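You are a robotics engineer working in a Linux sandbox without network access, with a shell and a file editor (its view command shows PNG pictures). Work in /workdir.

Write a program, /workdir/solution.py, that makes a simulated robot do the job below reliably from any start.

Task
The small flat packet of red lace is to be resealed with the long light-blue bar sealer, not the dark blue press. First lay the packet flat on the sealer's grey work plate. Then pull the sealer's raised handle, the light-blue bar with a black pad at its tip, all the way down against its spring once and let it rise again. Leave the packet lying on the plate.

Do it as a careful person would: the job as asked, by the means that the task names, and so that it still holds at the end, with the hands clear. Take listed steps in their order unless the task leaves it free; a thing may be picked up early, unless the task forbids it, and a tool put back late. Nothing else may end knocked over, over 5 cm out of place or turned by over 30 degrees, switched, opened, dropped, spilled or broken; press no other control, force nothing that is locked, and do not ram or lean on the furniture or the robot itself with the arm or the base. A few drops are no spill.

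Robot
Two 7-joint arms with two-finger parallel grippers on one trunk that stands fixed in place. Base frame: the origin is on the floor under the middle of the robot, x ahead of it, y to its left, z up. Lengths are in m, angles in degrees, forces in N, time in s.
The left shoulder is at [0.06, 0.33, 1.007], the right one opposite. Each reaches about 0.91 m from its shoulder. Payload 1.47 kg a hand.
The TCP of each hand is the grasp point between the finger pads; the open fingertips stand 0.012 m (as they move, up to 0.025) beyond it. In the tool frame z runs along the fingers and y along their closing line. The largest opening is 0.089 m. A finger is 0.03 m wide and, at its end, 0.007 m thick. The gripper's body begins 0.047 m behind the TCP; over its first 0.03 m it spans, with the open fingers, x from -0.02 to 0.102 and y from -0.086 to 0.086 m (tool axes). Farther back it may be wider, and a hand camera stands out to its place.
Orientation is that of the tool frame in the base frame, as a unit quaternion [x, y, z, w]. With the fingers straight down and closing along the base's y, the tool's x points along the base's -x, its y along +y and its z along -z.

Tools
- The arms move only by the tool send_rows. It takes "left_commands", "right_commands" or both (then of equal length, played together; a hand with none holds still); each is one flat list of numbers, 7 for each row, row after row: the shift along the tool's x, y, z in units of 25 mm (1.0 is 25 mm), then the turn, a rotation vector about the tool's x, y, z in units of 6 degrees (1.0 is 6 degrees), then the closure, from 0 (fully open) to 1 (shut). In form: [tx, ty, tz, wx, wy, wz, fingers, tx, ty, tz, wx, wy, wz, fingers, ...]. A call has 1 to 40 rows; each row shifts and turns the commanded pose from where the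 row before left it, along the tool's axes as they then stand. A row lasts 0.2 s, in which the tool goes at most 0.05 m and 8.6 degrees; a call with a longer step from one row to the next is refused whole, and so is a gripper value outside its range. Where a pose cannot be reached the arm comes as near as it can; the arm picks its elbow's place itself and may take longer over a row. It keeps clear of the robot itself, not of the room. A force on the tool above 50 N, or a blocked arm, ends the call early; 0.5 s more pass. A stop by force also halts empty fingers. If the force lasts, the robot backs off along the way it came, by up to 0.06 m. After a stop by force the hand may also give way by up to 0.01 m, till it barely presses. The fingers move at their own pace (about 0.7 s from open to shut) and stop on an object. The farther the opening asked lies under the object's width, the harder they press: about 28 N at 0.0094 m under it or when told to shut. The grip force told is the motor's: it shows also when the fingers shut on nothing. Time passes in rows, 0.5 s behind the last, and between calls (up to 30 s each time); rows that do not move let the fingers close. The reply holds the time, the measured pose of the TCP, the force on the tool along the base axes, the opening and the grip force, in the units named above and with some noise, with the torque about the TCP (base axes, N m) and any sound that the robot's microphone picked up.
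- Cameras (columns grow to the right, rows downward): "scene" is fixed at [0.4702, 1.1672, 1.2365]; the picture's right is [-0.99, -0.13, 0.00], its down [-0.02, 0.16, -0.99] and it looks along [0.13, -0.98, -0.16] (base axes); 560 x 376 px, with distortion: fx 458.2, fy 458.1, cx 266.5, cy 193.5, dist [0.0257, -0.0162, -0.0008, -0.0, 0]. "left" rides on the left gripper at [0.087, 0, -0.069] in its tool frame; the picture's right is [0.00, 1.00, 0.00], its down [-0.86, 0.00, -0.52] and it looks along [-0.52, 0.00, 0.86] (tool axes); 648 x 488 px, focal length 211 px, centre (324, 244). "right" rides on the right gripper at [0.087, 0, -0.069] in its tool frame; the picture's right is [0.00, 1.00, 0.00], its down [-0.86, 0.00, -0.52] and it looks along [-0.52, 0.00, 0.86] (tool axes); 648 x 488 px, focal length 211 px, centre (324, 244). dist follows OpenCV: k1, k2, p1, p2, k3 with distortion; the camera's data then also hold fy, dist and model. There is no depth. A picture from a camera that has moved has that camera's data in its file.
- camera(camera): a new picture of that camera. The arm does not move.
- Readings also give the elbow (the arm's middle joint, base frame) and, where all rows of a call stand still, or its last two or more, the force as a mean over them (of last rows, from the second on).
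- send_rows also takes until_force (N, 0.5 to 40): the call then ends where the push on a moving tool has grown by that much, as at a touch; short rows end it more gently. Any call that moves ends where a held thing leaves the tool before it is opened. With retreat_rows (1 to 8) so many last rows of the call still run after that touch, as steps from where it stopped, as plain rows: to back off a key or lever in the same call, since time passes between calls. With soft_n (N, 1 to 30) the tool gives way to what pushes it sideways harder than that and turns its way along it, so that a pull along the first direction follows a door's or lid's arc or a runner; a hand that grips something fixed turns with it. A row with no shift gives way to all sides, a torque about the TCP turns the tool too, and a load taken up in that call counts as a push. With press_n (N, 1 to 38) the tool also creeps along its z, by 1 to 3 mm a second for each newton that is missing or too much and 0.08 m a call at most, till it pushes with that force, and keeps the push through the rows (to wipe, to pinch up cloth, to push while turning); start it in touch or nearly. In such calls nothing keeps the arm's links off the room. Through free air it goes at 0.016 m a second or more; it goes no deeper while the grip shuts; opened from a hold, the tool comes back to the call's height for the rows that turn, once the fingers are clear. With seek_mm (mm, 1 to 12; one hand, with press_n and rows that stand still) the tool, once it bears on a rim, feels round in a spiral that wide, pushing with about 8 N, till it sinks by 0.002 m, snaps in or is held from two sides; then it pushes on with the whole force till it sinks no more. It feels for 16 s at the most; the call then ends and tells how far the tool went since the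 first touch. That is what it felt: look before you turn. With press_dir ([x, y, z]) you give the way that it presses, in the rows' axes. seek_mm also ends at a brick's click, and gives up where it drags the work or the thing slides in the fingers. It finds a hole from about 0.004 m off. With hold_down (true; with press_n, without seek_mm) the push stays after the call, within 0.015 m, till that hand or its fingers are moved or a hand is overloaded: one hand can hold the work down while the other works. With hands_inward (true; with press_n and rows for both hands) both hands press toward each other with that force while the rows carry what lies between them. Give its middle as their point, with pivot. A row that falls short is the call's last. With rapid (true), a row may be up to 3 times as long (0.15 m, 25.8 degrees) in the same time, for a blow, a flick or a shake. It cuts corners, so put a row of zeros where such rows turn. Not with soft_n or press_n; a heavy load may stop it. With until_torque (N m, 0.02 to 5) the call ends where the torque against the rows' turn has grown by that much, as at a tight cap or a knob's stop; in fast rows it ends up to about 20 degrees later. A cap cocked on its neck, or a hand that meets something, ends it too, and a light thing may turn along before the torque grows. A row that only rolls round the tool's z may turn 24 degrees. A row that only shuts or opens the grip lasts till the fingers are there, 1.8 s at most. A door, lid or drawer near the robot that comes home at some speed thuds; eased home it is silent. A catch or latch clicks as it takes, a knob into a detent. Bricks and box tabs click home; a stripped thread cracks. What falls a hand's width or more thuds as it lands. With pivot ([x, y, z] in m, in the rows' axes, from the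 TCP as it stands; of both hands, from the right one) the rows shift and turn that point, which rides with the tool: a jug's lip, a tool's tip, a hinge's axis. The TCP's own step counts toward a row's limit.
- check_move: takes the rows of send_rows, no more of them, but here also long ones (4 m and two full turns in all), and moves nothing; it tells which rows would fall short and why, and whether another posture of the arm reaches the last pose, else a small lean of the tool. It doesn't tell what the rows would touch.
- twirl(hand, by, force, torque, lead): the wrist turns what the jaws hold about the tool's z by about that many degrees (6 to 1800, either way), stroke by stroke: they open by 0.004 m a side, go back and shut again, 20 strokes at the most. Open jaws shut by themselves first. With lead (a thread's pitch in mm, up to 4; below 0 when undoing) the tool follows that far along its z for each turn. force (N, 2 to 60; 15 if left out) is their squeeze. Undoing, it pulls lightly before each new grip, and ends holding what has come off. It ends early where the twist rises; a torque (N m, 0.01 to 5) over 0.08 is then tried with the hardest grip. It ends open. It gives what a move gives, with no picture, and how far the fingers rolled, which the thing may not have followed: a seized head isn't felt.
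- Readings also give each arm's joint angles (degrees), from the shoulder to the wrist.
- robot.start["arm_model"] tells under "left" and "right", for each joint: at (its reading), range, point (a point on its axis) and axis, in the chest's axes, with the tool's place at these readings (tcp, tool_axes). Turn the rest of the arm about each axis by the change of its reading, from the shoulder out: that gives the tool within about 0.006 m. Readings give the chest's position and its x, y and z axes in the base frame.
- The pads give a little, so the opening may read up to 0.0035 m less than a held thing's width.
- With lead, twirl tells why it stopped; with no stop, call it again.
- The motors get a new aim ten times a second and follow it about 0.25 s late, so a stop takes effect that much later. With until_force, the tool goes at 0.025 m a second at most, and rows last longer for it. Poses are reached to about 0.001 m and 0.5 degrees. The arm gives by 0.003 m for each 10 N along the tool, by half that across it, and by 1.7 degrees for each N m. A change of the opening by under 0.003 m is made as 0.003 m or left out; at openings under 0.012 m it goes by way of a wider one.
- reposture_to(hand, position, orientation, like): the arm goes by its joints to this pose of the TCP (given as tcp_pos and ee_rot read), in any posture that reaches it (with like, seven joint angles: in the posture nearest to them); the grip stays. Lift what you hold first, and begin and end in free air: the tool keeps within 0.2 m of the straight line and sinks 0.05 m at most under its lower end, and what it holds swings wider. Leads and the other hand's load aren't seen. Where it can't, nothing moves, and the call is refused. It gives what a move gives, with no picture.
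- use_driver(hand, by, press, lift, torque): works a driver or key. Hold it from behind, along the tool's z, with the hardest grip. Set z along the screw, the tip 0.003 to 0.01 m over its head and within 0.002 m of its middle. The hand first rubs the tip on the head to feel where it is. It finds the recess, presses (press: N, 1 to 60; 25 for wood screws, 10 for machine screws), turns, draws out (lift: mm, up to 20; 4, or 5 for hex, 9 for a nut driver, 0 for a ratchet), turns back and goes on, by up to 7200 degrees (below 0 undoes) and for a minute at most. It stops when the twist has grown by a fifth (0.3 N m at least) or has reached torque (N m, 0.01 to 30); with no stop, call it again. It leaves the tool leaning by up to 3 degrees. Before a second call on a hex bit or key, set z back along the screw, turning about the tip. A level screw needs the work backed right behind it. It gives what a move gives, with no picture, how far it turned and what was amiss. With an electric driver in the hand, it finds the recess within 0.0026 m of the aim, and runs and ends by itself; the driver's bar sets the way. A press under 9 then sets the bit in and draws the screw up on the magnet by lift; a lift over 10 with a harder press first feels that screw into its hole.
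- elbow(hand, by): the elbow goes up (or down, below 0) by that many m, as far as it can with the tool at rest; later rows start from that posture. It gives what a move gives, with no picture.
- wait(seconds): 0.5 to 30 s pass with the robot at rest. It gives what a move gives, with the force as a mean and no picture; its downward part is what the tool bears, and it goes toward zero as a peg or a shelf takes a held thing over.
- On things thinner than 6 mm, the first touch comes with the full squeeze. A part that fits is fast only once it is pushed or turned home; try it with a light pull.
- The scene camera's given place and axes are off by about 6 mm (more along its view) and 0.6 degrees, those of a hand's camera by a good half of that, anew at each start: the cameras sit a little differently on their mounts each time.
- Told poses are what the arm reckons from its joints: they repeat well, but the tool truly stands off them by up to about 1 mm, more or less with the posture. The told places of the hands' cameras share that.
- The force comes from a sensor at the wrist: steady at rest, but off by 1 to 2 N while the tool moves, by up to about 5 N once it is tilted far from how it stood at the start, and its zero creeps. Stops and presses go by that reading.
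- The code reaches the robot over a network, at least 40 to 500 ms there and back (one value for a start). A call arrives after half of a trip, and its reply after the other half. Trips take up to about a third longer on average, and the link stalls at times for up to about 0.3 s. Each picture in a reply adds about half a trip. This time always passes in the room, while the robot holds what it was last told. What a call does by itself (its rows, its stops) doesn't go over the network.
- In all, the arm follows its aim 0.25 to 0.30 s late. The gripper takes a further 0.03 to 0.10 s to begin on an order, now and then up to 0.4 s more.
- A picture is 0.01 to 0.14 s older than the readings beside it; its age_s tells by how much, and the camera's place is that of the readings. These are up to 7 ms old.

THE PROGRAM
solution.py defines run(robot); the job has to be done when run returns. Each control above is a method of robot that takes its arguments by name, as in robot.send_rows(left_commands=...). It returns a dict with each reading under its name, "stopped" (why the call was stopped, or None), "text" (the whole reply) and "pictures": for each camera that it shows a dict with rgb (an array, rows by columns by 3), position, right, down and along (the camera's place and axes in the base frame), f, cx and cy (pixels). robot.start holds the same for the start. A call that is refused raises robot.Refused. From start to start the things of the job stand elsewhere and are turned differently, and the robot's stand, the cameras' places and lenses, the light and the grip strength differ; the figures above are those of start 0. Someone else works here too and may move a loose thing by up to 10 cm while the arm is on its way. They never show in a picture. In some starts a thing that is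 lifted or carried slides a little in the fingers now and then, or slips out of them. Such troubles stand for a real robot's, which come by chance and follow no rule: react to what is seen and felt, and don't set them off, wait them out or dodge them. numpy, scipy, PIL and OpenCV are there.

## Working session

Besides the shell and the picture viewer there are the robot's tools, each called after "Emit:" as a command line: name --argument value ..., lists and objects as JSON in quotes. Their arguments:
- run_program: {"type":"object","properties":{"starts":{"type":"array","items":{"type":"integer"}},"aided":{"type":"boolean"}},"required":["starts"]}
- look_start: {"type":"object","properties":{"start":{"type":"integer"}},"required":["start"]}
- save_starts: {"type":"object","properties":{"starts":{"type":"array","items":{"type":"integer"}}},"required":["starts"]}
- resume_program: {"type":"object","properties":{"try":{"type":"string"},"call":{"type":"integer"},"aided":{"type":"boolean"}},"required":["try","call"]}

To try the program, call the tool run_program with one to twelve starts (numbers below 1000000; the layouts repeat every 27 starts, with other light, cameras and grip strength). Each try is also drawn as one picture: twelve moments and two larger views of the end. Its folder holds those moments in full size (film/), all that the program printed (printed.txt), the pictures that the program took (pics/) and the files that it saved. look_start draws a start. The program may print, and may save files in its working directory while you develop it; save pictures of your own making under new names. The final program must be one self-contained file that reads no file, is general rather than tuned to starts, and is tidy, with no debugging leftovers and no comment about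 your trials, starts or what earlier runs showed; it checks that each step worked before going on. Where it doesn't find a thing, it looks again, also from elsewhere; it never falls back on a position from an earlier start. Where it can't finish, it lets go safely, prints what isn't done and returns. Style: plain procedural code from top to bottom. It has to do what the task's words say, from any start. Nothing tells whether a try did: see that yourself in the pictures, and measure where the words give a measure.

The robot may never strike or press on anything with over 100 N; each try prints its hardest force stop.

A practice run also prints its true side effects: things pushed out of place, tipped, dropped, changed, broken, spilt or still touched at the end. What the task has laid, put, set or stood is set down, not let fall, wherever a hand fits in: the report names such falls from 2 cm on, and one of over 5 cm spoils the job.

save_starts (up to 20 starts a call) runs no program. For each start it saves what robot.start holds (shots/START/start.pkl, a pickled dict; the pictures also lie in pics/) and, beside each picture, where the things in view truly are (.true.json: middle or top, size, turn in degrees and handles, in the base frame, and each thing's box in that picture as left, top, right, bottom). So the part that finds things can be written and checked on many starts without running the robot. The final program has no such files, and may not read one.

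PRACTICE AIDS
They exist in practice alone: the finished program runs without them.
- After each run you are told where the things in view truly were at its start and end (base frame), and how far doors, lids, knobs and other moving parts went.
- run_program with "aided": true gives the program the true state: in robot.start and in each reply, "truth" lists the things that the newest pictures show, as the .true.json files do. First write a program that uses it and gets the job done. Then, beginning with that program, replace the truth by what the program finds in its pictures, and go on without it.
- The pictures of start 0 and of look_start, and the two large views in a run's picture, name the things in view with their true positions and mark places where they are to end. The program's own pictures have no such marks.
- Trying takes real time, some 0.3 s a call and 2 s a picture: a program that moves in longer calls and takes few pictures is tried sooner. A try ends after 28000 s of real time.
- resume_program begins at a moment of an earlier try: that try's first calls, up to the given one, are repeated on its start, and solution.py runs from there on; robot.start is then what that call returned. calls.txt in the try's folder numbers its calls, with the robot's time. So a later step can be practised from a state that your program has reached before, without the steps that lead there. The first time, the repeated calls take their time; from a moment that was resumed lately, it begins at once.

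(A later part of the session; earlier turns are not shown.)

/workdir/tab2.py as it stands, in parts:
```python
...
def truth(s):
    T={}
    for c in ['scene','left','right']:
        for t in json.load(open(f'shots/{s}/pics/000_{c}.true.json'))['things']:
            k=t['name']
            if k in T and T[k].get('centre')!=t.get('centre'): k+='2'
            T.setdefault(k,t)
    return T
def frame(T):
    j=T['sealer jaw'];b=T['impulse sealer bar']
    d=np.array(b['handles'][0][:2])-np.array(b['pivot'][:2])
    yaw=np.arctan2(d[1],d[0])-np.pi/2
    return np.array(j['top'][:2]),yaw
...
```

Emit:
run_program --starts '[22]' --aided true

```text
start 22: the program ran to its end; ended at 19 s after 20 calls; force stops 0; side effects: none; picture: runs/004_start22/film.png
truly, at the start (base frame, m): lace pack middle [0.297, 0.236, 0.865], turned 97.0 degrees; sealer jaw top [0.468, 0.51, 0.92], turned -87.0 degrees; impulse sealer bar middle [0.532, 0.532, 0.99], turned to -0.0 degrees (shut 0.0, open 18.0); hot foil press lever middle [0.528, 0.097, 1.234], turned to -0.0 degrees (shut 0.0, open 62.0); hot foil press ram middle [0.5, 0.096, 1.0], slid to -0.0 (shut -0.002, open 0.058); leather tag middle [0.318, 0.046, 0.862], turned -77.0 degrees; leather tag middle [0.313, 0.136, 0.862], turned -82.0 degrees; hot foil press power switch middle [0.546, -0.009, 0.937], slid to 0.0 (shut 0.0, open 0.016); taped kraft box middle [0.257, 0.443, 0.875], turned -83.0 degrees; embossing folder middle [0.378, -0.271, 0.909], turned to -0.0 degrees (shut 0.0, open 80.0); embossing roller sliding bed middle [0.385, -0.271, 0.897], slid to 0.0 (shut 0.0, open 0.285)
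truly, at the end (base frame, m): lace pack middle [0.297, 0.236, 0.865], turned 97.0 degrees; sealer jaw top [0.468, 0.51, 0.92], turned -87.0 degrees; impulse sealer bar middle [0.532, 0.532, 0.99], turned to -0.0 degrees (shut 0.0, open 18.0); leather tag middle [0.313, 0.136, 0.862], turned -82.0 degrees; hot foil press ram middle [0.5, 0.096, 1.0], slid to -0.0 (shut -0.002, open 0.058); leather tag middle [0.318, 0.046, 0.862], turned -77.0 degrees; impulse sealer timer dial middle [0.491, 0.361, 0.9], turned to 0.0 degrees (shut 0.0, open 120.0); taped kraft box middle [0.257, 0.443, 0.875], turned -83.0 degrees; hot foil press power switch middle [0.546, -0.009, 0.937], slid to 0.0 (shut 0.0, open 0.016); impulse sealer middle [0.474, 0.495, 0.912], turned -87.0 degrees; hot foil press lever middle [0.528, 0.097, 1.234], turned to -0.0 degrees (shut 0.0, open 62.0); embossing folder middle [0.378, -0.271, 0.909], turned to -0.0 degrees (shut 0.0, open 80.0); embossing roller sliding bed middle [0.385, -0.271, 0.897], slid to 0.0 (shut 0.0, open 0.285); taped kraft box middle [0.25, 0.568, 0.875], turned -79.0 degrees; embossing roller crank middle [0.533, -0.423, 1.003], turned to 0.0 degrees (shut 0.0, open 360.0); embossing roller roller middle [0.525, -0.264, 0.936], turned to 0.0 degrees (shut 0.0, open 360.0)
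truly, parts that move: impulse sealer bar turns from 0 (shut) to 18 (open) degrees: -0 at the start, -0 to -0 on the way, -0 at the end; hot foil press lever turns from 0 (shut) to 62 (open) degrees: -0 at the start, -0 to -0 on the way, -0 at the end; hot foil press ram slides from -2 (shut) to 58 (open) mm: -0 at the start, -0 to -0 on the way, -0 at the end; hot foil press power switch slides from 0 (shut) to 16 (open) mm: 0 at the start, 0 to 0 on the way, 0 at the end; embossing folder turns from 0 (shut) to 80 (open) degrees: -0 at the start, -0 to -0 on the way, -0 at the end; embossing roller sliding bed slides from 0 (shut) to 285 (open) mm: 0 at the start, 0 to 0 on the way, 0 at the end; embossing roller crank turns from 0 (shut) to 360 (open) degrees: 0 at the start, 0 to 0 on the way, 0 at the end; embossing roller roller turns from 0 (shut) to 360 (open) degrees: 0 at the start, 0 to 0 on the way, 0 at the end
.3, -0.251, 1.2496]
right_ee_rot: [0.0, 1.0, 0.002, 0.0]
right_ft_force: [0.4, 0.0, -0.6]
right_wrist_torque: [0.01, 0.07, 0.0]
right_width: 0.0888
right_gripper_force: 0.0
right_joint angles: [42.7, -32.1, -12.5, 96.5, -7.2, 114.8, -151.0]
right_elbow: [-0.0149, -0.415, 1.2821]
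right joints allow a turn about the tool's z of: [360.0, -100.0]
chest position: [0.0, -0.0001, 1.0068]
chest axes: [[1.0, 0.0, 0.0], [0.0, 1.0, 0.0], [0.0, 0.0, 1.0]]
t 3.9 err 0.0006 0.3 p [0.3295, 0.3023, 1.1996] q [-66.5, -48.1, 32.3, 105.1, 26.1, 115.9, 151.7] elbow [0.0111, 0.1461, 1.2359] F [-0.1, 0.1, -0.1] w 0.0888 0.0 []
look left ['stopped', 'text', 'taken', 'truth', 'pictures']
t 6.2 err 0.0004 0.4 p [0.3884, 0.5053, 1.12] q [-77.5, -26.2, 36.8, 110.8, 15.5, 90.8, 139.7] elbow [0.0709, 0.234, 1.289] F [-0.1, 0.2, 0.1] w 0.0888 0.1 []
look left ['stopped', 'text', 'taken', 'truth', 'pictures']
t 8.0 err 0.0010 0.2 p [0.3885, 0.5049, 1.1207] q [-70.2, -24.4, 32.1, 111.1, 12.5, 89.7, 112.7] elbow [0.0591, 0.245, 1.2919] F [-0.2, -0.1, 0.2] w 0.0888 0.0 []
look left ['stopped', 'text', 'taken', 'truth', 'pictures']
t 9.8 err 0.0004 0.4 p [0.3933, 0.4056, 1.1201] q [-58.8, -32.3, 32.0, 115.8, 16.3, 91.8, 92.7] elbow [0.0219, 0.214, 1.279] F [-0.1, 0.4, -0.2] w 0.0888 0.0 []
look left ['stopped', 'text', 'taken', 'truth', 'pictures']
t 11.5 err 0.0007 0.4 p [0.4295, 0.3082, 1.08] q [-49.3, -29.4, 40.0, 118.3, 18.6, 85.6, 78.8] elbow [0.015, 0.2259, 1.2819] F [-0.1, 0.2, 0.1] w 0.0888 0.1 []
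look left ['stopped', 'text', 'taken', 'truth', 'pictures']
t 12.9 err 0.0011 0.3 p [0.5011, 0.2705, 1.0204] q [-53.6, -11.9, 56.5, 114.8, 10.6, 72.3, 92.1] elbow [0.076, 0.278, 1.3] F [-0.1, -0.2, 0.1] w 0.0888 0.2 []
look left ['stopped', 'text', 'taken', 'truth', 'pictures']
t 14.4 err 0.0016 0.3 p [0.5817, 0.2766, 0.9786] q [-47.8, 18.8, 61.2, 102.0, -17.7, 69.7, 111.5] elbow [0.174, 0.3872, 1.276] F [-0.2, 0.2, -0.1] w 0.0888 0.0 []
look left ['stopped', 'text', 'taken', 'truth', 'pictures']
t 16.4 err 0.0008 0.6 p [0.3809, 0.2645, 0.9998] q [-42.1, -42.6, 42.0, 137.7, 27.5, 77.4, 78.5] elbow [-0.042, 0.19, 1.2489] F [0.1, 0.3, 0.2] w 0.0888 0.0 []
look left ['stopped', 'text', 'taken', 'truth', 'pictures']
t 18.6 err 0.0007 0.4 p [0.3344, 0.2222, 0.9805] q [-43.9, -58.8, 47.3, 142.9, 38.9, 86.8, 120.7] elbow [-0.08, 0.141, 1.189] F [-0.1, 0.1, 0.0] w 0.0888 0.1 []
look left ['stopped', 'text', 'taken', 'truth', 'pictures']
look scene ['stopped', 'text', 'taken', 'truth', 'pictures']
```

```bash
cd /workdir; ls runs/004_start22 runs/004_start22/*/; cat runs/004_start22/calls.txt | cut -c1-200| head -30; head -30 runs/004_start22/printed.txt; cat > m.py <<'E'
import sys,cv2,numpy as np
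out=sys.argv[1];cols=int(sys.argv[2]);ims=[]
for f in sys.argv[3:]:
    im=cv2.imread(f);c=np.zeros((488,648,3),np.uint8);h,w=im.shape[:2]
    if h>488 or w>648:
        k=min(488/h,648/w);im=cv2.resize(im,None,fx=k,fy=k);h,w=im.shape[:2]
    c[:h,:w]=im;cv2.putText(c,'/'.join(f.split('/')[-3::2])[-34:],(5,20),0,.6,(0,255,255),2);ims.append(c)
while len(ims)%cols:ims.append(ims[0]*0)
cv2.imwrite(out,np.vstack([np.hstack(ims[i:i+cols]) for i in range(0,len(ims),cols)]))
E
python3 m.py view/a.png 3 $(ls runs/004_start22/pics/*left.png | tail -9)
```

```text
runs/004_start22:
calls.txt
film
film.png
pics
printed.txt
solution.py

runs/004_start22/film/:
00_0s.png
01_0s.png
02_6s.png
03_6s.png
04_12s.png
05_12s.png
06_19s.png
07_19s.png
08_19s.png
09_19s.png
10_19s.png
11_19s.png

runs/004_start22/pics/:
000_left.json
000_left.png
000_right.json
000_right.png
000_scene.json
000_scene.png
003_left.json
003_left.png
006_left.json
006_left.png
008_left.json
008_left.png
010_left.json
010_left.png
013_left.json
013_left.png
015_left.json
015_left.png
017_left.json
017_left.png
019_left.json
019_left.png
022_left.json
022_left.png
023_scene.json
023_scene.png
1 2.4 s send_rows
2 3.9 s send_rows
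3 4.0 s camera
4 6.2 s send_rows
5 6.3 s camera
6 8.0 s send_rows
7 8.1 s camera
8 9.8 s send_rows
9 9.8 s camera
10 11.5 s send_rows
11 11.6 s camera
12 12.9 s send_rows
13 13.0 s camera
14 14.4 s send_rows
15 14.5 s camera
16 16.4 s send_rows
17 16.5 s camera
18 18.6 s send_rows
19 18.7 s camera
20 18.8 s camera
<class 'list'>
t 2.4 err 0.0011 0.2 p [0.3, -0.251, 1.2496] q [42.7, -32.1, -12.5, 96.5, -7.2, 114.8, -151.0] elbow [-0.0149, -0.415, 1.2821] F [0.4, 0.0, -0.6] w 0.0888 0.0 []
t: 2.4
left_tcp_pos: [0.2772, 0.3716, 1.3059]
left_ee_rot: [-0.001, 1.0, 0.001, 0.0]
left_ft_force: [0.3, 0.0, 0.1]
left_wrist_torque: [-0.02, 0.03, 0.01]
left_width: 0.0888
left_gripper_force: 0.0
left_joint angles: [-67.2, -33.6, 22.8, 80.9, 16.0, 129.4, 142.5]
left_elbow: [0.0321, 0.2099, 1.2778]
right_tcp_pos: [0.3, -0.251, 1.2496]
right_ee_rot: [0.0, 1.0, 0.002, 0.0]
right_ft_force: [0.4, 0.0, -0.6]
right_wrist_torque: [0.01, 0.07, 0.0]
right_width: 0.0888
right_gripper_force: 0.0
right_joint angles: [42.7, -32.1, -12.5, 96.5, -7.2, 114.8, -151.0]
right_elbow: [-0.0149, -0.415, 1.2821]
right joints allow a turn about the tool's z of: [360.0, -100.0]
chest position: [0.0, -0.0001, 1.0068]
chest axes: [[1.0, 0.0, 0.0], [0.0, 1.0, 0.0], [0.0, 0.0, 1.0]]
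t 3.9 err 0.0006 0.3 p [0.3295, 0.3023, 1.1996] q [-66.5, -48.1, 32.3, 105.1, 26.1, 115.9, 151.7] elbow [0.0111, 0.1461, 1.2359] F [-0.1, 0.1, -0.1] w 0.0888 0.0 []
look left ['stopped', 'text', 'taken', 'truth', 'pictures']
t 6.2 err 0.0004 0.4 p [0.3884, 0.5053, 1.12] q [-77.5, -26.2, 36.8, 110.8, 15.5, 90.8, 139.7] elbow [0.0709, 0.234, 1.289] F [-0.1, 0.2, 0.1] w 0.0888 0.1 []
look left ['stopped', 'text', 'taken', 'truth', 'pictures']
t 8.0 err 0.0010 0.2 p [0.3885, 0.5049, 1.1207] q [-70.2, -24.4, 32.1, 111.1, 12.5, 89.7, 112.7] elbow [0.0591, 0.245, 1.2919] F [-0.2, -0.1, 0.2] w 0.0888 0.0 []
look left ['stopped', 'text', 'taken', 'truth', 'pictures']
t 9.8 err 0.0004 0.4 p [0.3933, 0.4056, 1.1201] q [-58.8, -32.3, 32.0, 115.8, 16.3, 91.8, 92.7] elbow [0.0219, 0.214, 1.279] F [-0.1, 0.4, -0.2] w 0.0888 0.0 []
look left ['stopped', 'text', 'taken', 'truth', 'pictures']
```

View /workdir/view/a.png

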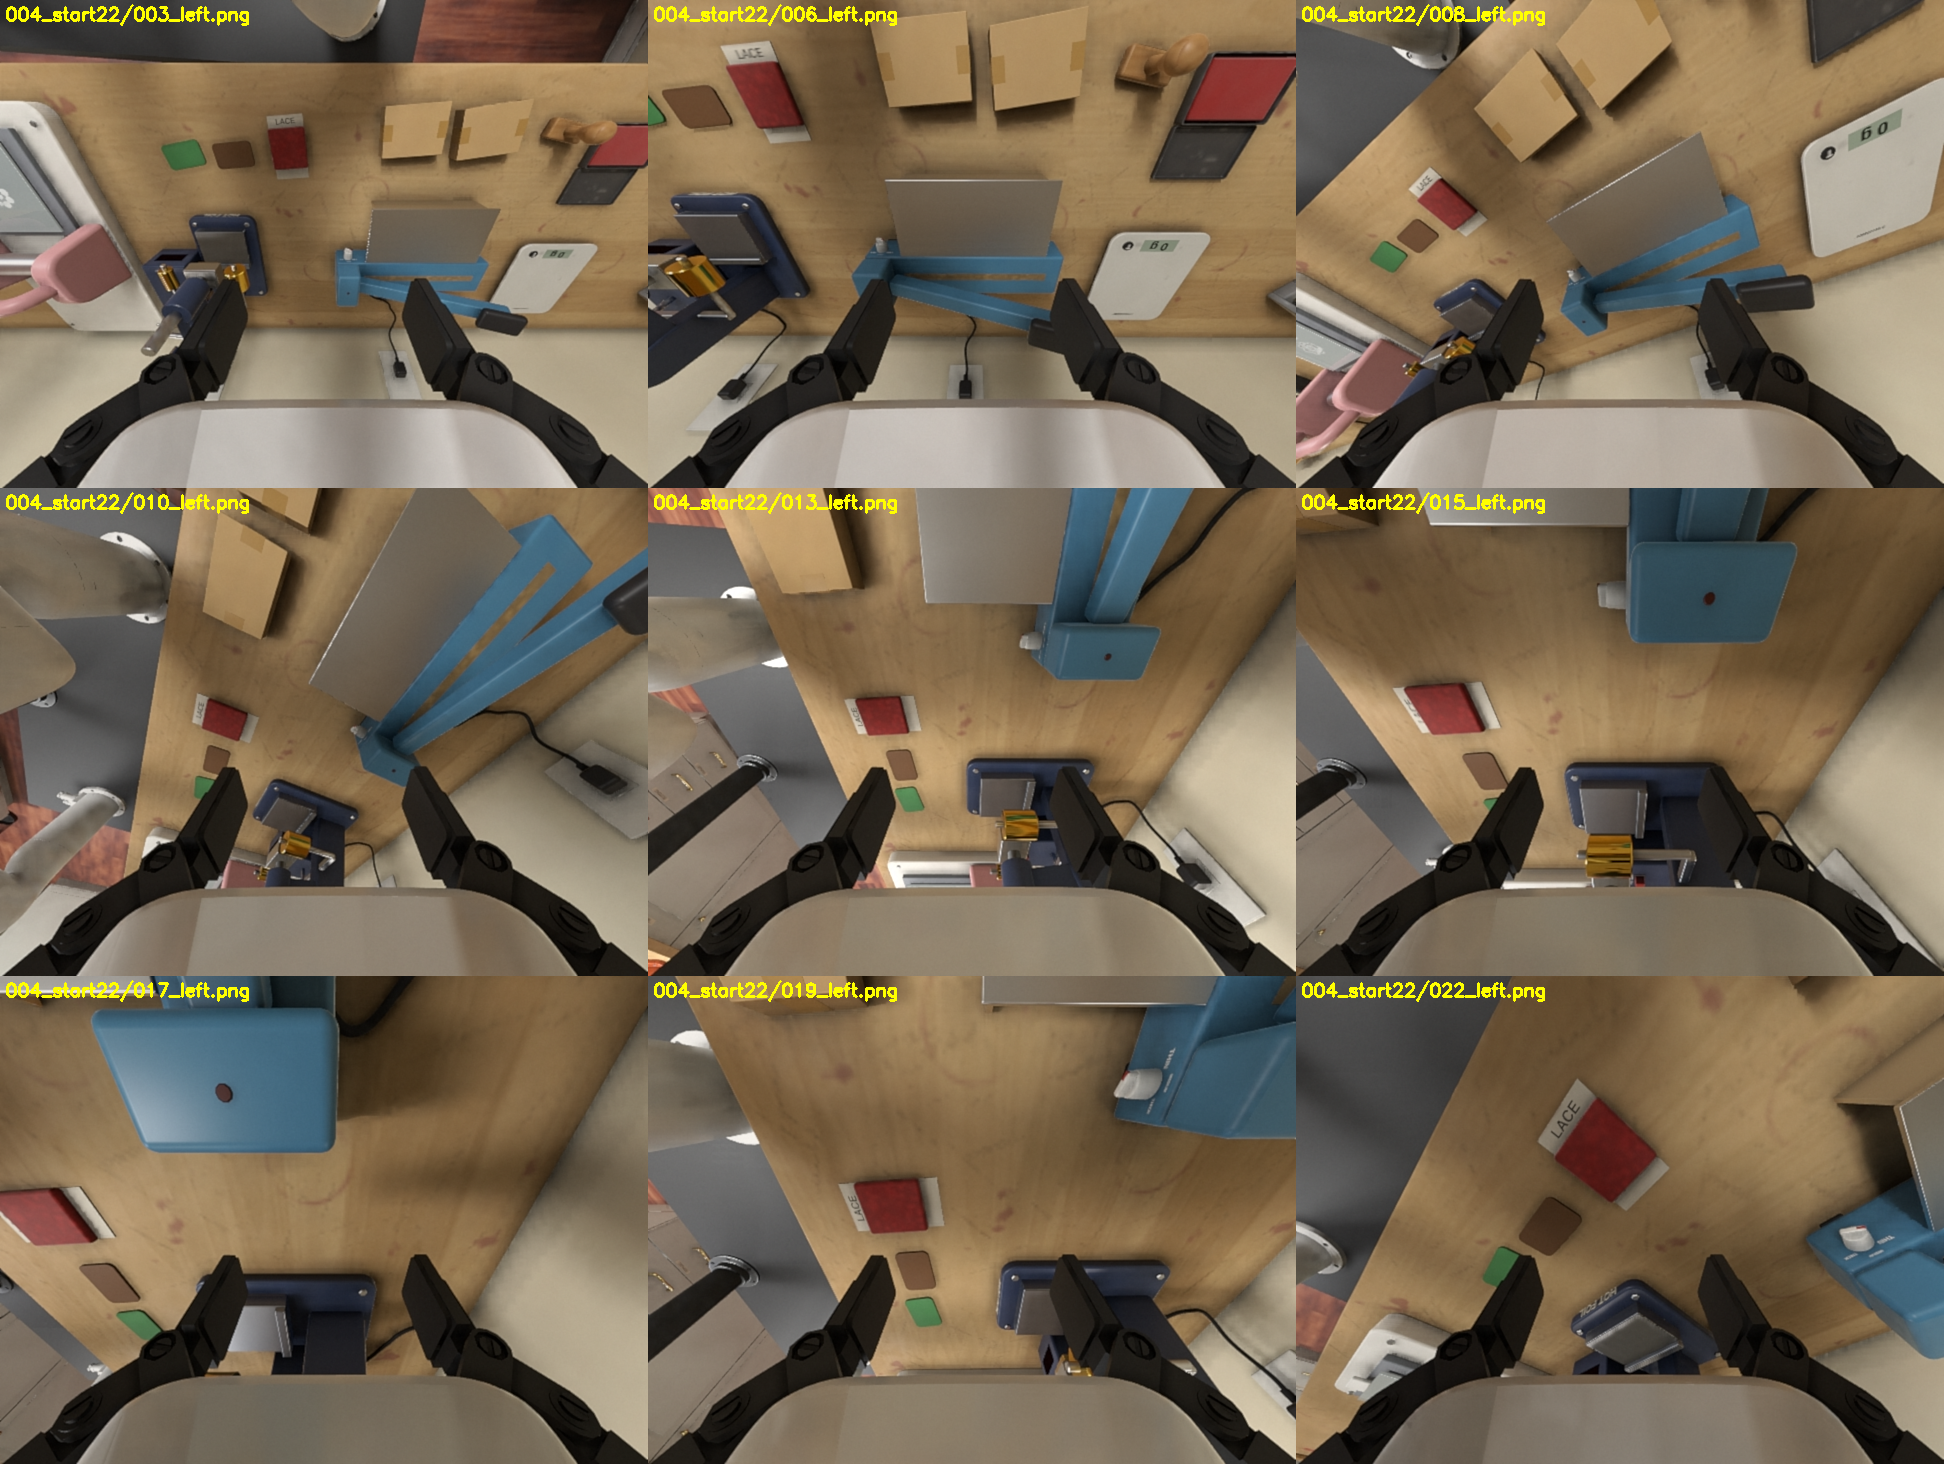

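```bash
cd /workdir; cat > geo.py <<'E'
import json,numpy as np,cv2,pickle
from tab2 import truth,frame
def loadpic(f):
    d=json.load(open(f.replace('.png','.json')))
    d={k:(np.array(v,float) if isinstance(v,list) else v) for k,v in d.items()}
    d['rgb']=cv2.imread(f)[:,:,::-1].copy()
    return d
def fr(s):
    o,yaw=frame(truth(s%27))
    R=np.array([[np.cos(yaw),-np.sin(yaw),0],[np.sin(yaw),np.cos(yaw),0],[0,0,1]])
    return np.r_[o,0],R
def local(pic,s):
    o,R=fr(s);p=dict(pic)
    p['position']=R.T@(pic['position']-o)
    for k in('right','down','along'):p[k]=R.T@pic[k]
    return p
def proj(p,X):
    X=np.atleast_2d(X)-p['position'];z=X@p['along'];x=X@p['right']/z;y=X@p['down']/z
    if 'dist' in p:
        k1,k2,p1,p2,k3=p['dist'];r=x*x+y*y;g=1+k1*r+k2*r*r+k3*r**3
        x,y=x*g+2*p1*x*y+p2*(r+2*x*x),y*g+p1*(r+2*y*y)+2*p2*x*y
    return np.c_[p['cx']+p['f']*x,p['cy']+p.get('fy',p['f'])*y],z
def ray(p,px):
    K=np.array([[p['f'],0,p['cx']],[0,p.get('fy',p['f']),p['cy']],[0,0,1]])
    x,y=cv2.undistortPoints(np.array([[px]],float),K,p.get('dist',np.zeros(5)))[0,0]
    d=p['along']+x*p['right']+y*p['down'];return d/np.linalg.norm(d)
def hit(p,px,val,ax=2):
    d=ray(p,px);return np.round(p['position']+d*(val-p['position'][ax])/d[ax],4)
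def tri(obs):
    A=np.zeros((3,3));b=np.zeros(3)
    for p,px in obs:
        d=ray(p,px);M=np.eye(3)-np.outer(d,d);A+=M;b+=M@p['position']
    return np.round(np.linalg.solve(A,b),4)
def boxedges(lo,hi):
    c=np.array([[x,y,z] for x in(lo[0],hi[0]) for y in(lo[1],hi[1]) for z in(lo[2],hi[2])],float)
    return [(c[i],c[j]) for i in range(8) for j in range(i+1,8) if bin(i^j).count('1')==1]
def draw(p,edges,crop,k,grid=False):
    x0,y0,x1,y1=crop
    im=cv2.resize(p['rgb'][y0:y1,x0:x1,::-1],None,fx=k,fy=k,interpolation=cv2.INTER_CUBIC)
    for a,b in edges:
        q,z=proj(p,np.linspace(a,b,12))
        q=(q[z>0.02]-[x0,y0])*k
        if len(q)>1 and np.abs(q).max()<1e5: cv2.polylines(im,[np.int32(q*16)],False,(0,255,0),1,cv2.LINE_AA,4)
    if grid:
        for x in range((x0+19)//20*20,x1,20): cv2.putText(im,str(x),(int((x-x0)*k)-10,12),0,.4,(0,255,255),1);cv2.line(im,(int((x-x0)*k),14),(int((x-x0)*k),22),(0,255,255))
        for y in range((y0+19)//20*20,y1,20): cv2.putText(im,str(y),(10,int((y-y0)*k)+4),0,.4,(0,255,255),1);cv2.line(im,(0,int((y-y0)*k)),(8,int((y-y0)*k)),(0,255,255))
    return im
E
cat > t1.py <<'E'
from geo import *
P={n:local(loadpic(f'runs/004_start22/pics/{n:03d}_left.png'),22) for n in (3,6,8,10,13,15,17,19,22)}
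print('plate',[hit(P[6],x,.92) for x in [(238,180),(414,181),(396,256),(243,256)]])
print('plate',[hit(P[13],x,.92) for x in [(278,114),(404,116)]])
print('base',[hit(P[10],x,.92) for x in [(556,28),(591,75)]])
print('block',[hit(P[15],x,.965) for x in [(333,54),(502,54),(467,154),(333,154)]])
print('block',[hit(P[17],x,.965) for x in [(92,33),(338,33),(335,175),(145,175)]])
print('lamp',tri([(P[15],(413,110)),(P[17],(224,116)),(P[13],(460,169))]))
print('pressbase',[hit(P[19],x,.878) for x in [(352,286),(522,286)]],[hit(P[3],x,.878) for x in [(190,215),(258,215),(268,295)]])
print('roll',tri([(P[15],(313,368)),(P[13],(373,336)),(P[6],(52,275)),(P[10],(294,358))]))
print('wall',[hit(P[13],x,.86) for x in [(600,130),(520,260)]],hit(P[3],(330,334),.86),'front',hit(P[3],(330,63),.86))
print('pack',[hit(P[22],x,.861) for x in [(283,103),(242,165),(372,192),(333,235)]],[hit(P[22],x,.871) for x in [(299,121),(258,180),(362,182),(322,226)]])
E
python3 t1.py; cat > t2.py <<'E'
from geo import *
a=local(loadpic('shots/12/pics/000_scene.png'),12);b=local(loadpic('shots/13/pics/000_scene.png'),13);c=local(loadpic('shots/7/pics/000_scene.png'),7);d=local(loadpic('shots/10/pics/000_scene.png'),10)
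cv2.imwrite('view/a.png',np.vstack([np.hstack([draw(a,[],(80,0,280,240),4,True),draw(d,[],(200,60,400,300),4,True)])]))
E
python3 t2.py
```

```text
plate [array([-0.0976, -0.1107,  0.92  ]), array([-0.0965,  0.1116,  0.92  ]), array([0.0181, 0.1091, 0.92  ]), array([ 0.0187, -0.1277,  0.92  ])]
plate [array([-0.094 , -0.1121,  0.92  ]), array([ 0.0226, -0.1131,  0.92  ])]
base [array([0.0285, 0.1435, 0.92  ]), array([0.0934, 0.1412, 0.92  ])]
block [array([ 0.0236, -0.1307,  0.965 ]), array([ 0.0985, -0.1308,  0.965 ]), array([ 0.0975, -0.172 ,  0.965 ]), array([ 0.0245, -0.1719,  0.965 ])]
block [array([ 0.0332, -0.1321,  0.965 ]), array([ 0.1041, -0.1324,  0.965 ]), array([ 0.1042, -0.1722,  0.965 ]), array([ 0.0309, -0.172 ,  0.965 ])]
lamp [ 0.0648 -0.1519  0.9614]
pressbase [array([-0.0663, -0.328 ,  0.878 ]), array([ 0.1414, -0.3298,  0.878 ])] [array([-0.0686, -0.4689,  0.878 ]), array([-0.0689, -0.3329,  0.878 ]), array([ 0.1494, -0.3423,  0.878 ])]
roll [ 0.0098 -0.3555  0.9794]
wall [array([ 0.2799, -0.1262,  0.86  ]), array([ 0.2777, -0.318 ,  0.86  ])] [ 0.3289 -0.1818  0.86  ] front [-0.3061 -0.1924  0.86  ]
pack [array([-0.24  , -0.2352,  0.861 ]), array([-0.2367, -0.2943,  0.861 ]), array([-0.1399, -0.2302,  0.861 ]), array([-0.1327, -0.286 ,  0.861 ])] [array([-0.2232, -0.2346,  0.871 ]), array([-0.219, -0.291,  0.871]), array([-0.1563, -0.2302,  0.871 ]), array([-0.1511, -0.2832,  0.871 ])]
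```

View /workdir/view/a.png

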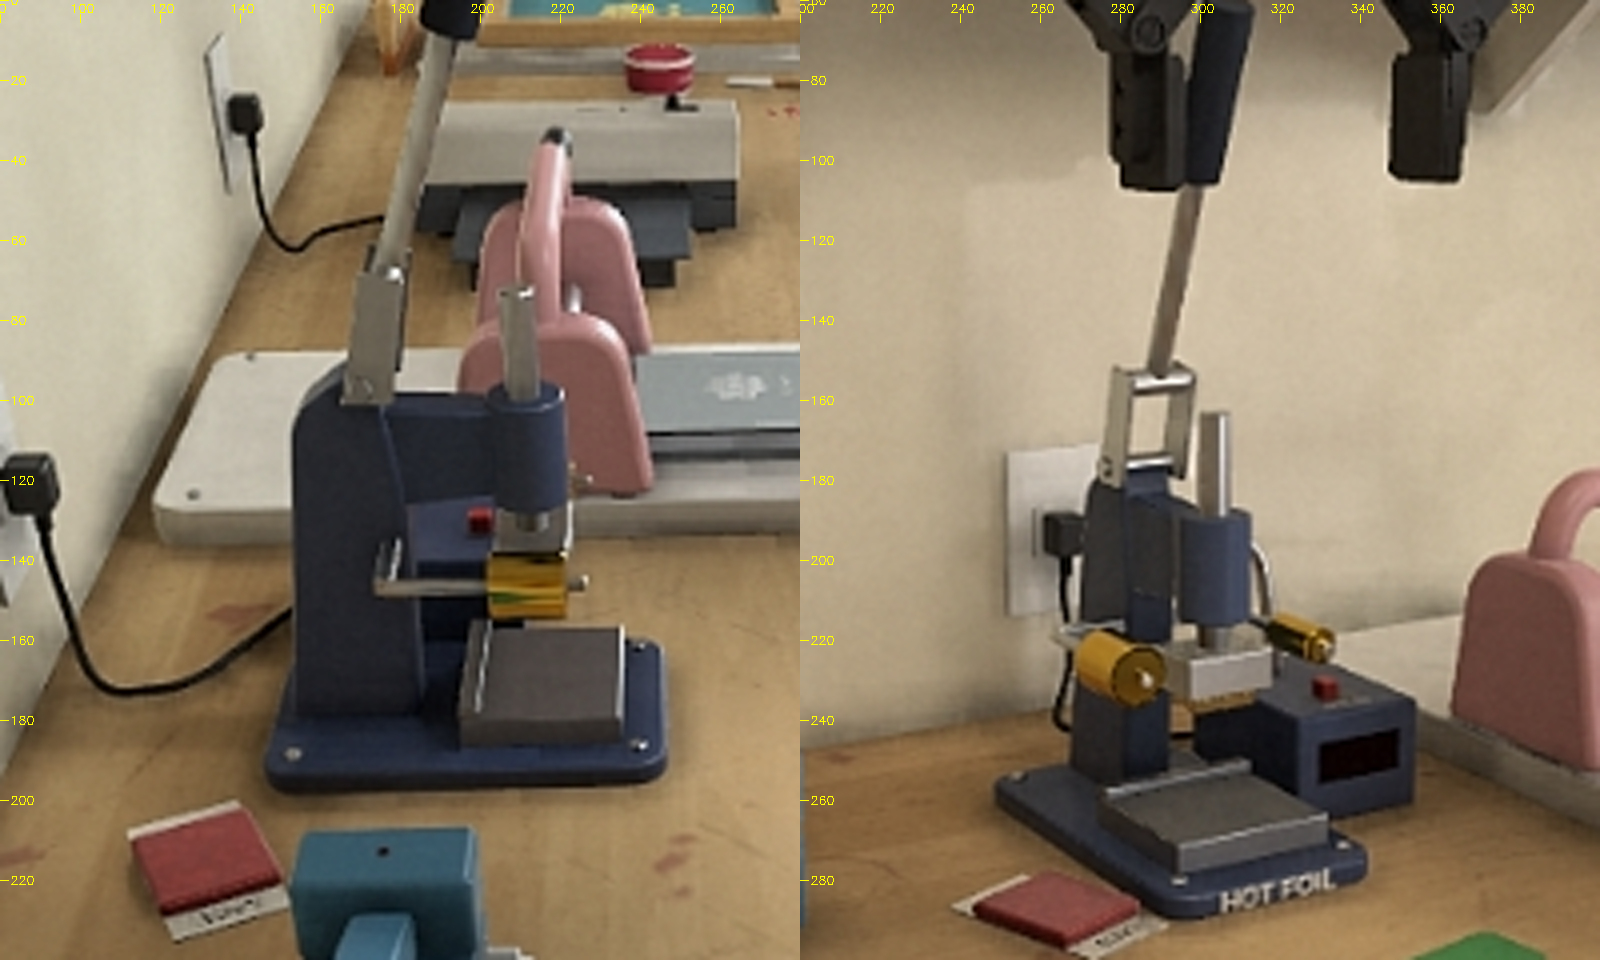

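```bash
cd /workdir; cat > t3.py <<'E'
from geo import *
B=[((0.025,-0.175,0.86),(0.105,0.145,0.918)),((0.028,-0.175,0.918),(0.102,-0.13,0.962)),((-0.095,-0.11,0.917),(0.025,0.11,0.92)),((0.005,-0.16,0.89),(0.025,-0.14,0.91)),
((-0.065,-0.49,0.86),(0.145,-0.34,0.878)),((-0.04,-0.465,0.878),(0.045,-0.365,0.9)),((0.06,-0.44,0.878),(0.13,-0.39,1.09)),((-0.012,-0.365,0.96),(0.032,-0.325,1.0)),((0.03,-0.39,0.975),(0.09,-0.34,0.985)),((-0.012,-0.44,0.96),(0.06,-0.39,1.075)),((0,-0.425,1.075),(0.02,-0.405,1.13)),((0.06,-0.44,1.07),(0.1,-0.39,1.15)),
((0.08,-0.45,1.38),(0.28,0.55,1.405))]
E=sum([boxedges(*b) for b in B],[])+[(np.array([0.09,-0.415,1.08]),np.array([0.0,-0.415,1.343]))]
Rb=cv2.Rodrigues(np.array([np.radians(18),0,0]))[0];pv=np.array([0.065,-0.135,0.94])
for lo,hi in [((-0.015,0,-0.015),(0.015,0.285,0.012)),((-0.02,0.22,0.012),(0.02,0.29,0.03))]:
    E+=[(pv+Rb@a,pv+Rb@b) for a,b in boxedges(lo,hi)]
L=lambda s,c='scene':local(loadpic(f'shots/{s}/pics/000_{c}.png'),s)
P={n:local(loadpic(f'runs/004_start22/pics/{n:03d}_left.png'),22) for n in (3,6,8,10,13,15,17,19,22)}
r1=np.hstack([draw(L(12),E,(110,40,270,220),4),draw(L(10),E,(220,120,380,300),4),draw(P[15],E,(240,250,400,430),4)])
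r2=np.hstack([draw(L(10),E,(10,200,250,380),8/3)[:468],draw(P[8],E,(240,150,560,384),2),draw(L(9),E,(0,0,320,234),2)])
r3=np.hstack([draw(L(3),E,(80,200,293,356),3),draw(L(0),E,(0,0,320,234),2),draw(L(7),E,(240,0,560,234),2)])
W=1920
pad=lambda r:np.pad(r,((0,0),(0,W-r.shape[1]),(0,0)))
cv2.imwrite('view/a.png',np.vstack([pad(r1),pad(r2),pad(r3)]))
E
sed -i 's/draw(L(10),E,(10,200,250,380),8\/3)\[:468\]/draw(L(10),E,(10,200,223,356),3)/' t3.py; python3 t3.py
```

```text
(no output)
```

View /workdir/view/a.png

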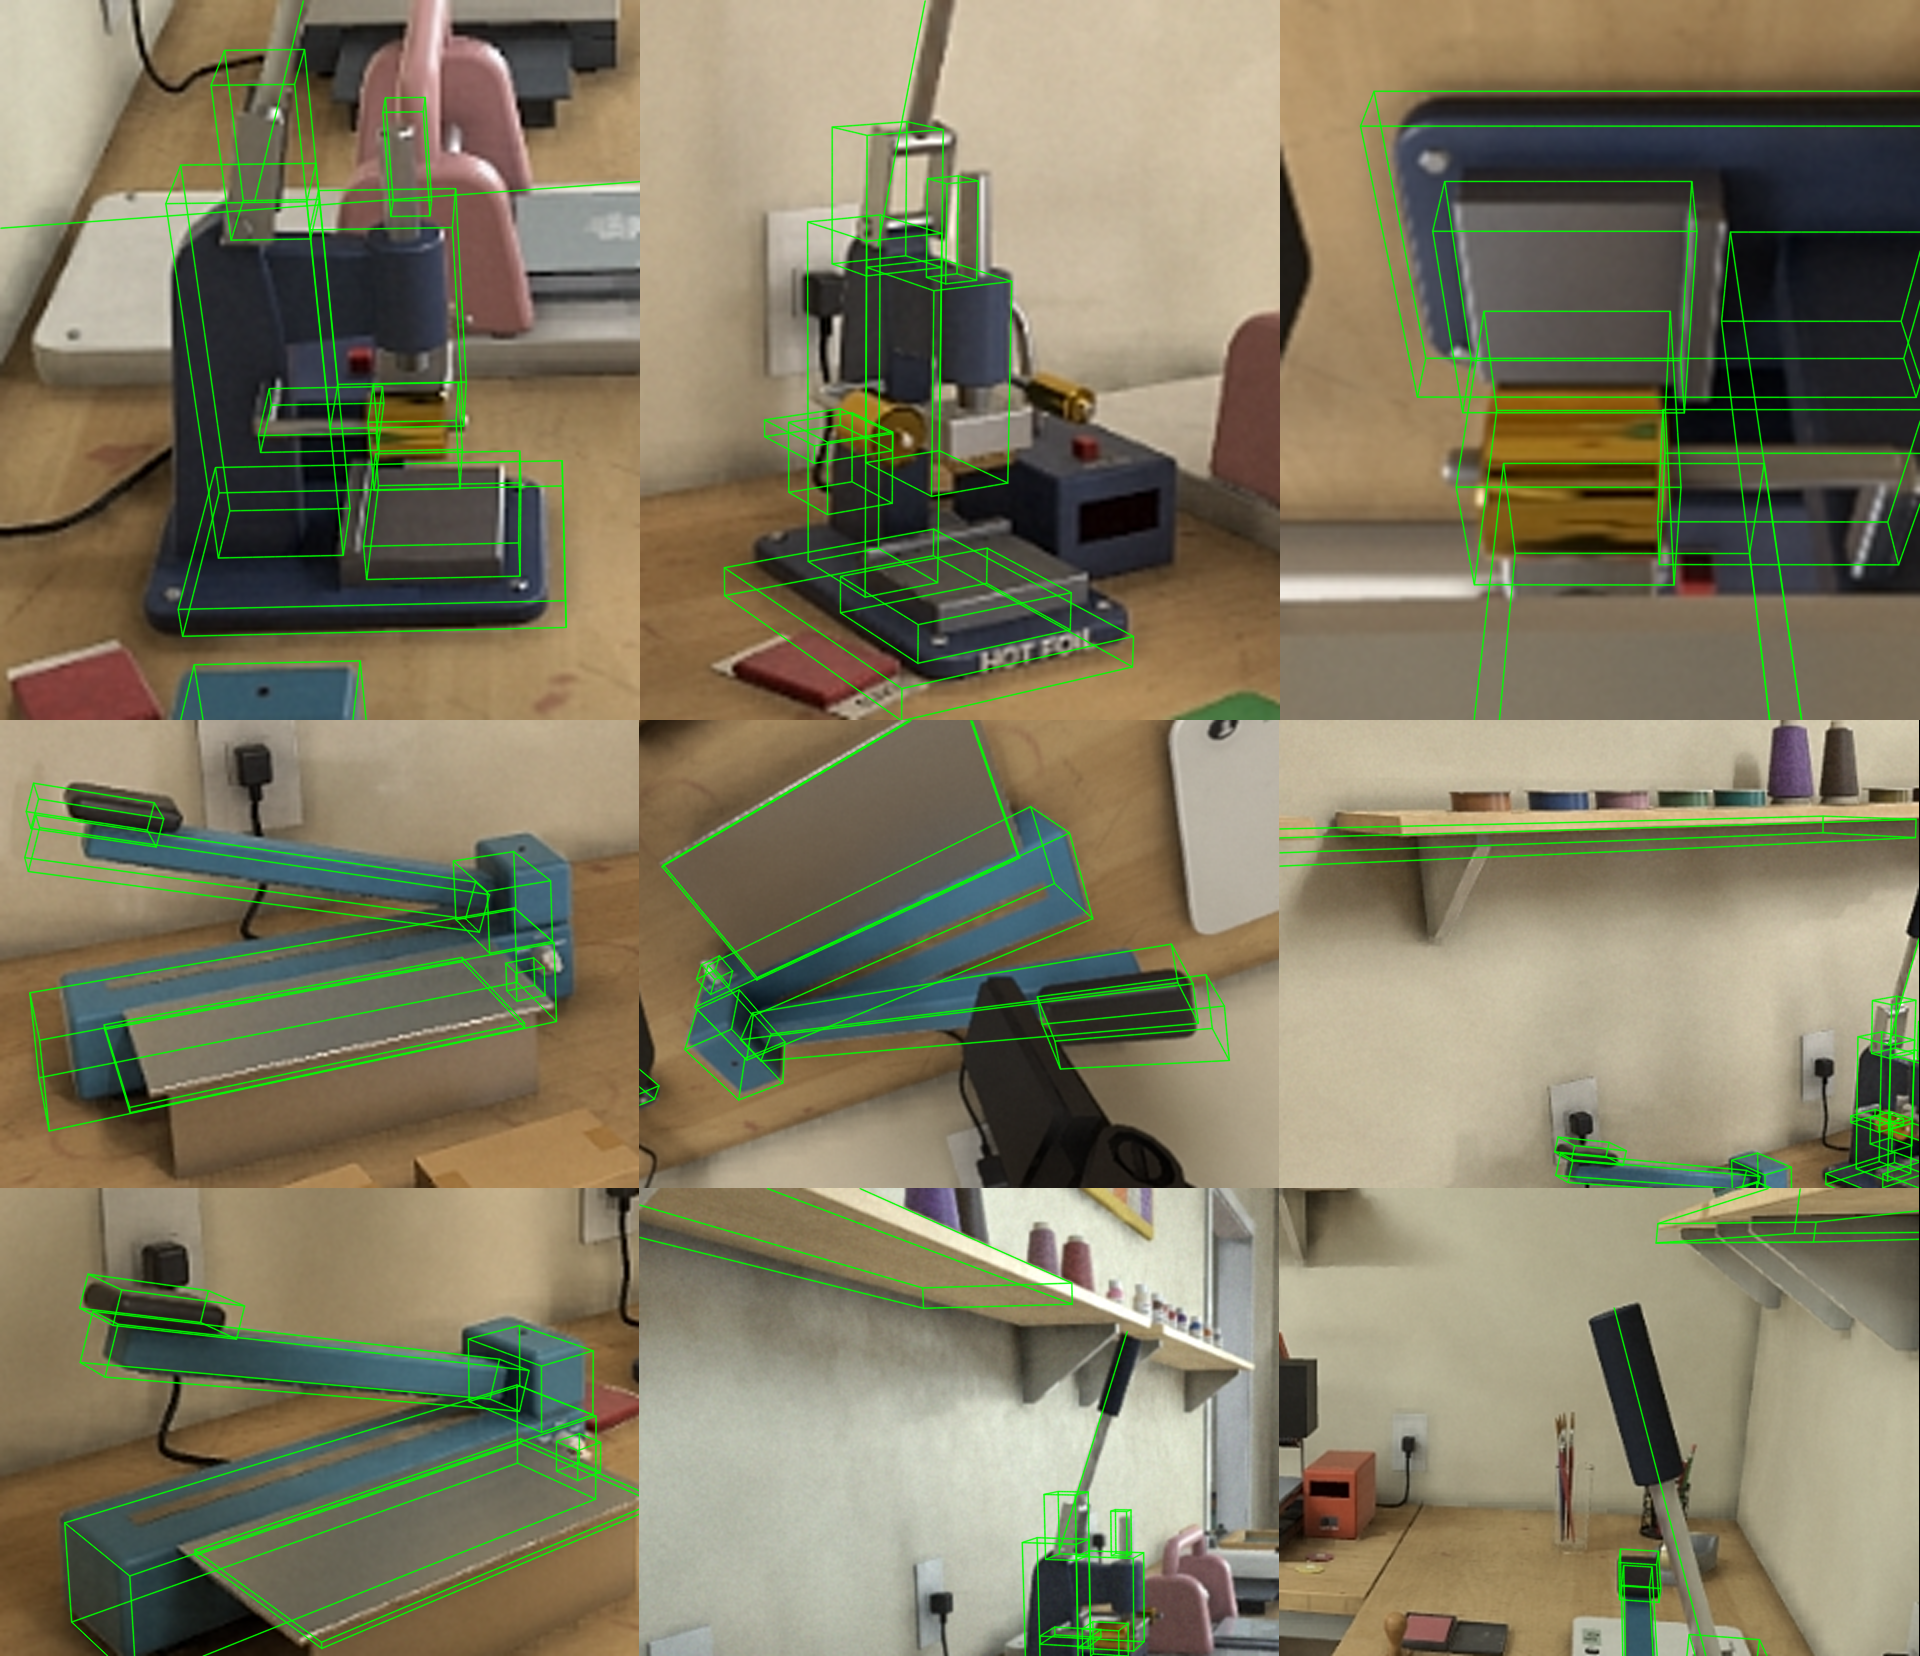

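```bash
cd /workdir; cat > t4.py <<'E'
from geo import *
from scipy.spatial.transform import Rotation as Rot
def hand(st,h):
    p=np.array(st[h+'_tcp_pos']);R=Rot.from_quat(st[h+'_ee_rot']).as_matrix()
    c=R.T@(st['pictures'][h]['position']-p)
    B=[((-.015,.0445,-.025),(.015,.0525,.012)),((-.015,-.0525,-.025),(.015,-.0445,.012)),((-.02,-.086,-.077),(.02,.086,-.04)),((-.0375,-.055,-.15),(.0375,.055,-.077)),(c-[.015,.02,.025],c+[.015,.02,.008]),((-.045,-.045,-.29),(.045,.045,-.15)),((-.065,-.02,-.15),(-.04,.02,-.11))]
    return [(p+R@a,p+R@b) for lo,hi in B for a,b in boxedges(lo,hi)],c
ims=[]
for s,crop in [(7,(40,0,300,260)),(0,(330,0,560,260)),(13,(140,0,400,260)),(10,(230,0,490,260)),(22,(40,0,300,260)),(26,(40,0,300,260))]:
    st=pickle.load(open(f'shots/{s}/start.pkl','rb'))
    E=hand(st,'left')[0]+hand(st,'right')[0]
    im=draw(st['pictures']['scene'],E,crop,2.45);o=np.zeros((640,640,3),np.uint8);o[:im.shape[0],:im.shape[1]]=im;ims.append(o)
cv2.imwrite('view/a.png',np.vstack([np.hstack(ims[:3]),np.hstack(ims[3:])]))
for s in range(27):
    st=pickle.load(open(f'shots/{s}/start.pkl','rb'));R=Rot.from_quat(st['left_ee_rot']).as_matrix()
    print(s,np.round(hand(st,'left')[1],4),np.round(R.T@st['pictures']['left']['along'],3),np.round(R.T@st['pictures']['left']['right'],3),st['pictures']['left']['f'],'dist' in st['pictures']['left'])
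E
python3 t4.py
```

```text
0 [ 0.0867 -0.0007 -0.0689] [-0.516 -0.001  0.857] [-0.001  1.    -0.   ] 210.6 False
1 [ 0.0867 -0.0006 -0.0687] [-0.517 -0.002  0.856] [-0.002  1.     0.002] 210.6 False
2 [ 0.0866 -0.0009 -0.0688] [-0.518  0.001  0.856] [ 0.002  1.    -0.   ] 210.6 False
3 [ 0.0876 -0.0005 -0.0681] [-0.518 -0.     0.855] [0.    1.    0.001] 210.6 False
4 [ 0.0865 -0.0007 -0.0688] [-0.518 -0.001  0.856] [-0.002  1.    -0.   ] 210.6 False
5 [ 0.0868 -0.0006 -0.069 ] [-0.515  0.001  0.857] [-0.     1.    -0.002] 210.6 False
6 [ 0.0869 -0.001  -0.0688] [-0.517  0.001  0.856] [ 0.001  1.    -0.001] 210.6 False
7 [ 0.0868 -0.0006 -0.0686] [-0.518 -0.     0.855] [-0.  1.  0.] 210.6 False
8 [ 0.0866 -0.0004 -0.0687] [-0.518 -0.002  0.855] [-0.001  1.     0.002] 210.6 False
9 [ 0.0866 -0.0008 -0.0689] [-0.518  0.     0.855] [0.002 1.    0.001] 210.6 False
10 [ 0.0869 -0.0006 -0.0689] [-0.518 -0.001  0.856] [-0.001  1.     0.001] 210.6 False
11 [ 0.0863 -0.0007 -0.0689] [-0.518  0.003  0.856] [ 0.002  1.    -0.002] 210.6 False
12 [ 0.0865 -0.0007 -0.0689] [-0.517 -0.001  0.856] [-0.     1.     0.001] 210.6 False
13 [ 0.085  -0.0009 -0.0665] [-0.517 -0.     0.856] [0.    1.    0.001] 210.6 False
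14 [ 0.0863 -0.0007 -0.0688] [-0.516 -0.002  0.857] [-0.     1.     0.002] 210.6 False
15 [ 0.0865 -0.0007 -0.0688] [-0.518 -0.001  0.856] [0.    1.    0.001] 210.6 False
16 [ 0.0866 -0.0007 -0.0687] [-0.517 -0.002  0.856] [-0.003  1.     0.   ] 210.6 False
17 [ 0.0865 -0.0006 -0.0691] [-0.518 -0.001  0.856] [0.    1.    0.002] 210.6 False
18 [ 0.0867 -0.0005 -0.0692] [-0.516 -0.001  0.856] [-0.002  1.     0.   ] 210.6 False
19 [ 0.0868 -0.0007 -0.069 ] [-0.519  0.     0.855] [-0.     1.    -0.001] 210.6 False
20 [ 0.0867 -0.0005 -0.0689] [-0.518  0.002  0.856] [ 0.002  1.    -0.001] 210.6 False
21 [ 0.0868 -0.0006 -0.0687] [-0.518 -0.002  0.856] [0.    1.    0.002] 210.6 False
22 [ 0.0866 -0.0004 -0.069 ] [-0.517 -0.001  0.856] [0.    1.    0.001] 210.6 False
23 [ 0.0865 -0.0006 -0.0689] [-0.518  0.001  0.855] [-0.     1.    -0.001] 210.6 False
24 [ 0.0869 -0.0007 -0.069 ] [-0.517  0.001  0.856] [0.002 1.    0.   ] 210.6 False
25 [ 0.0864 -0.0007 -0.0692] [-0.516 -0.001  0.857] [-0.001  1.     0.001] 210.6 False
26 [ 0.0864 -0.0009 -0.069 ] [-0.516  0.001  0.856] [-0.001  1.    -0.001] 210.6 False
```

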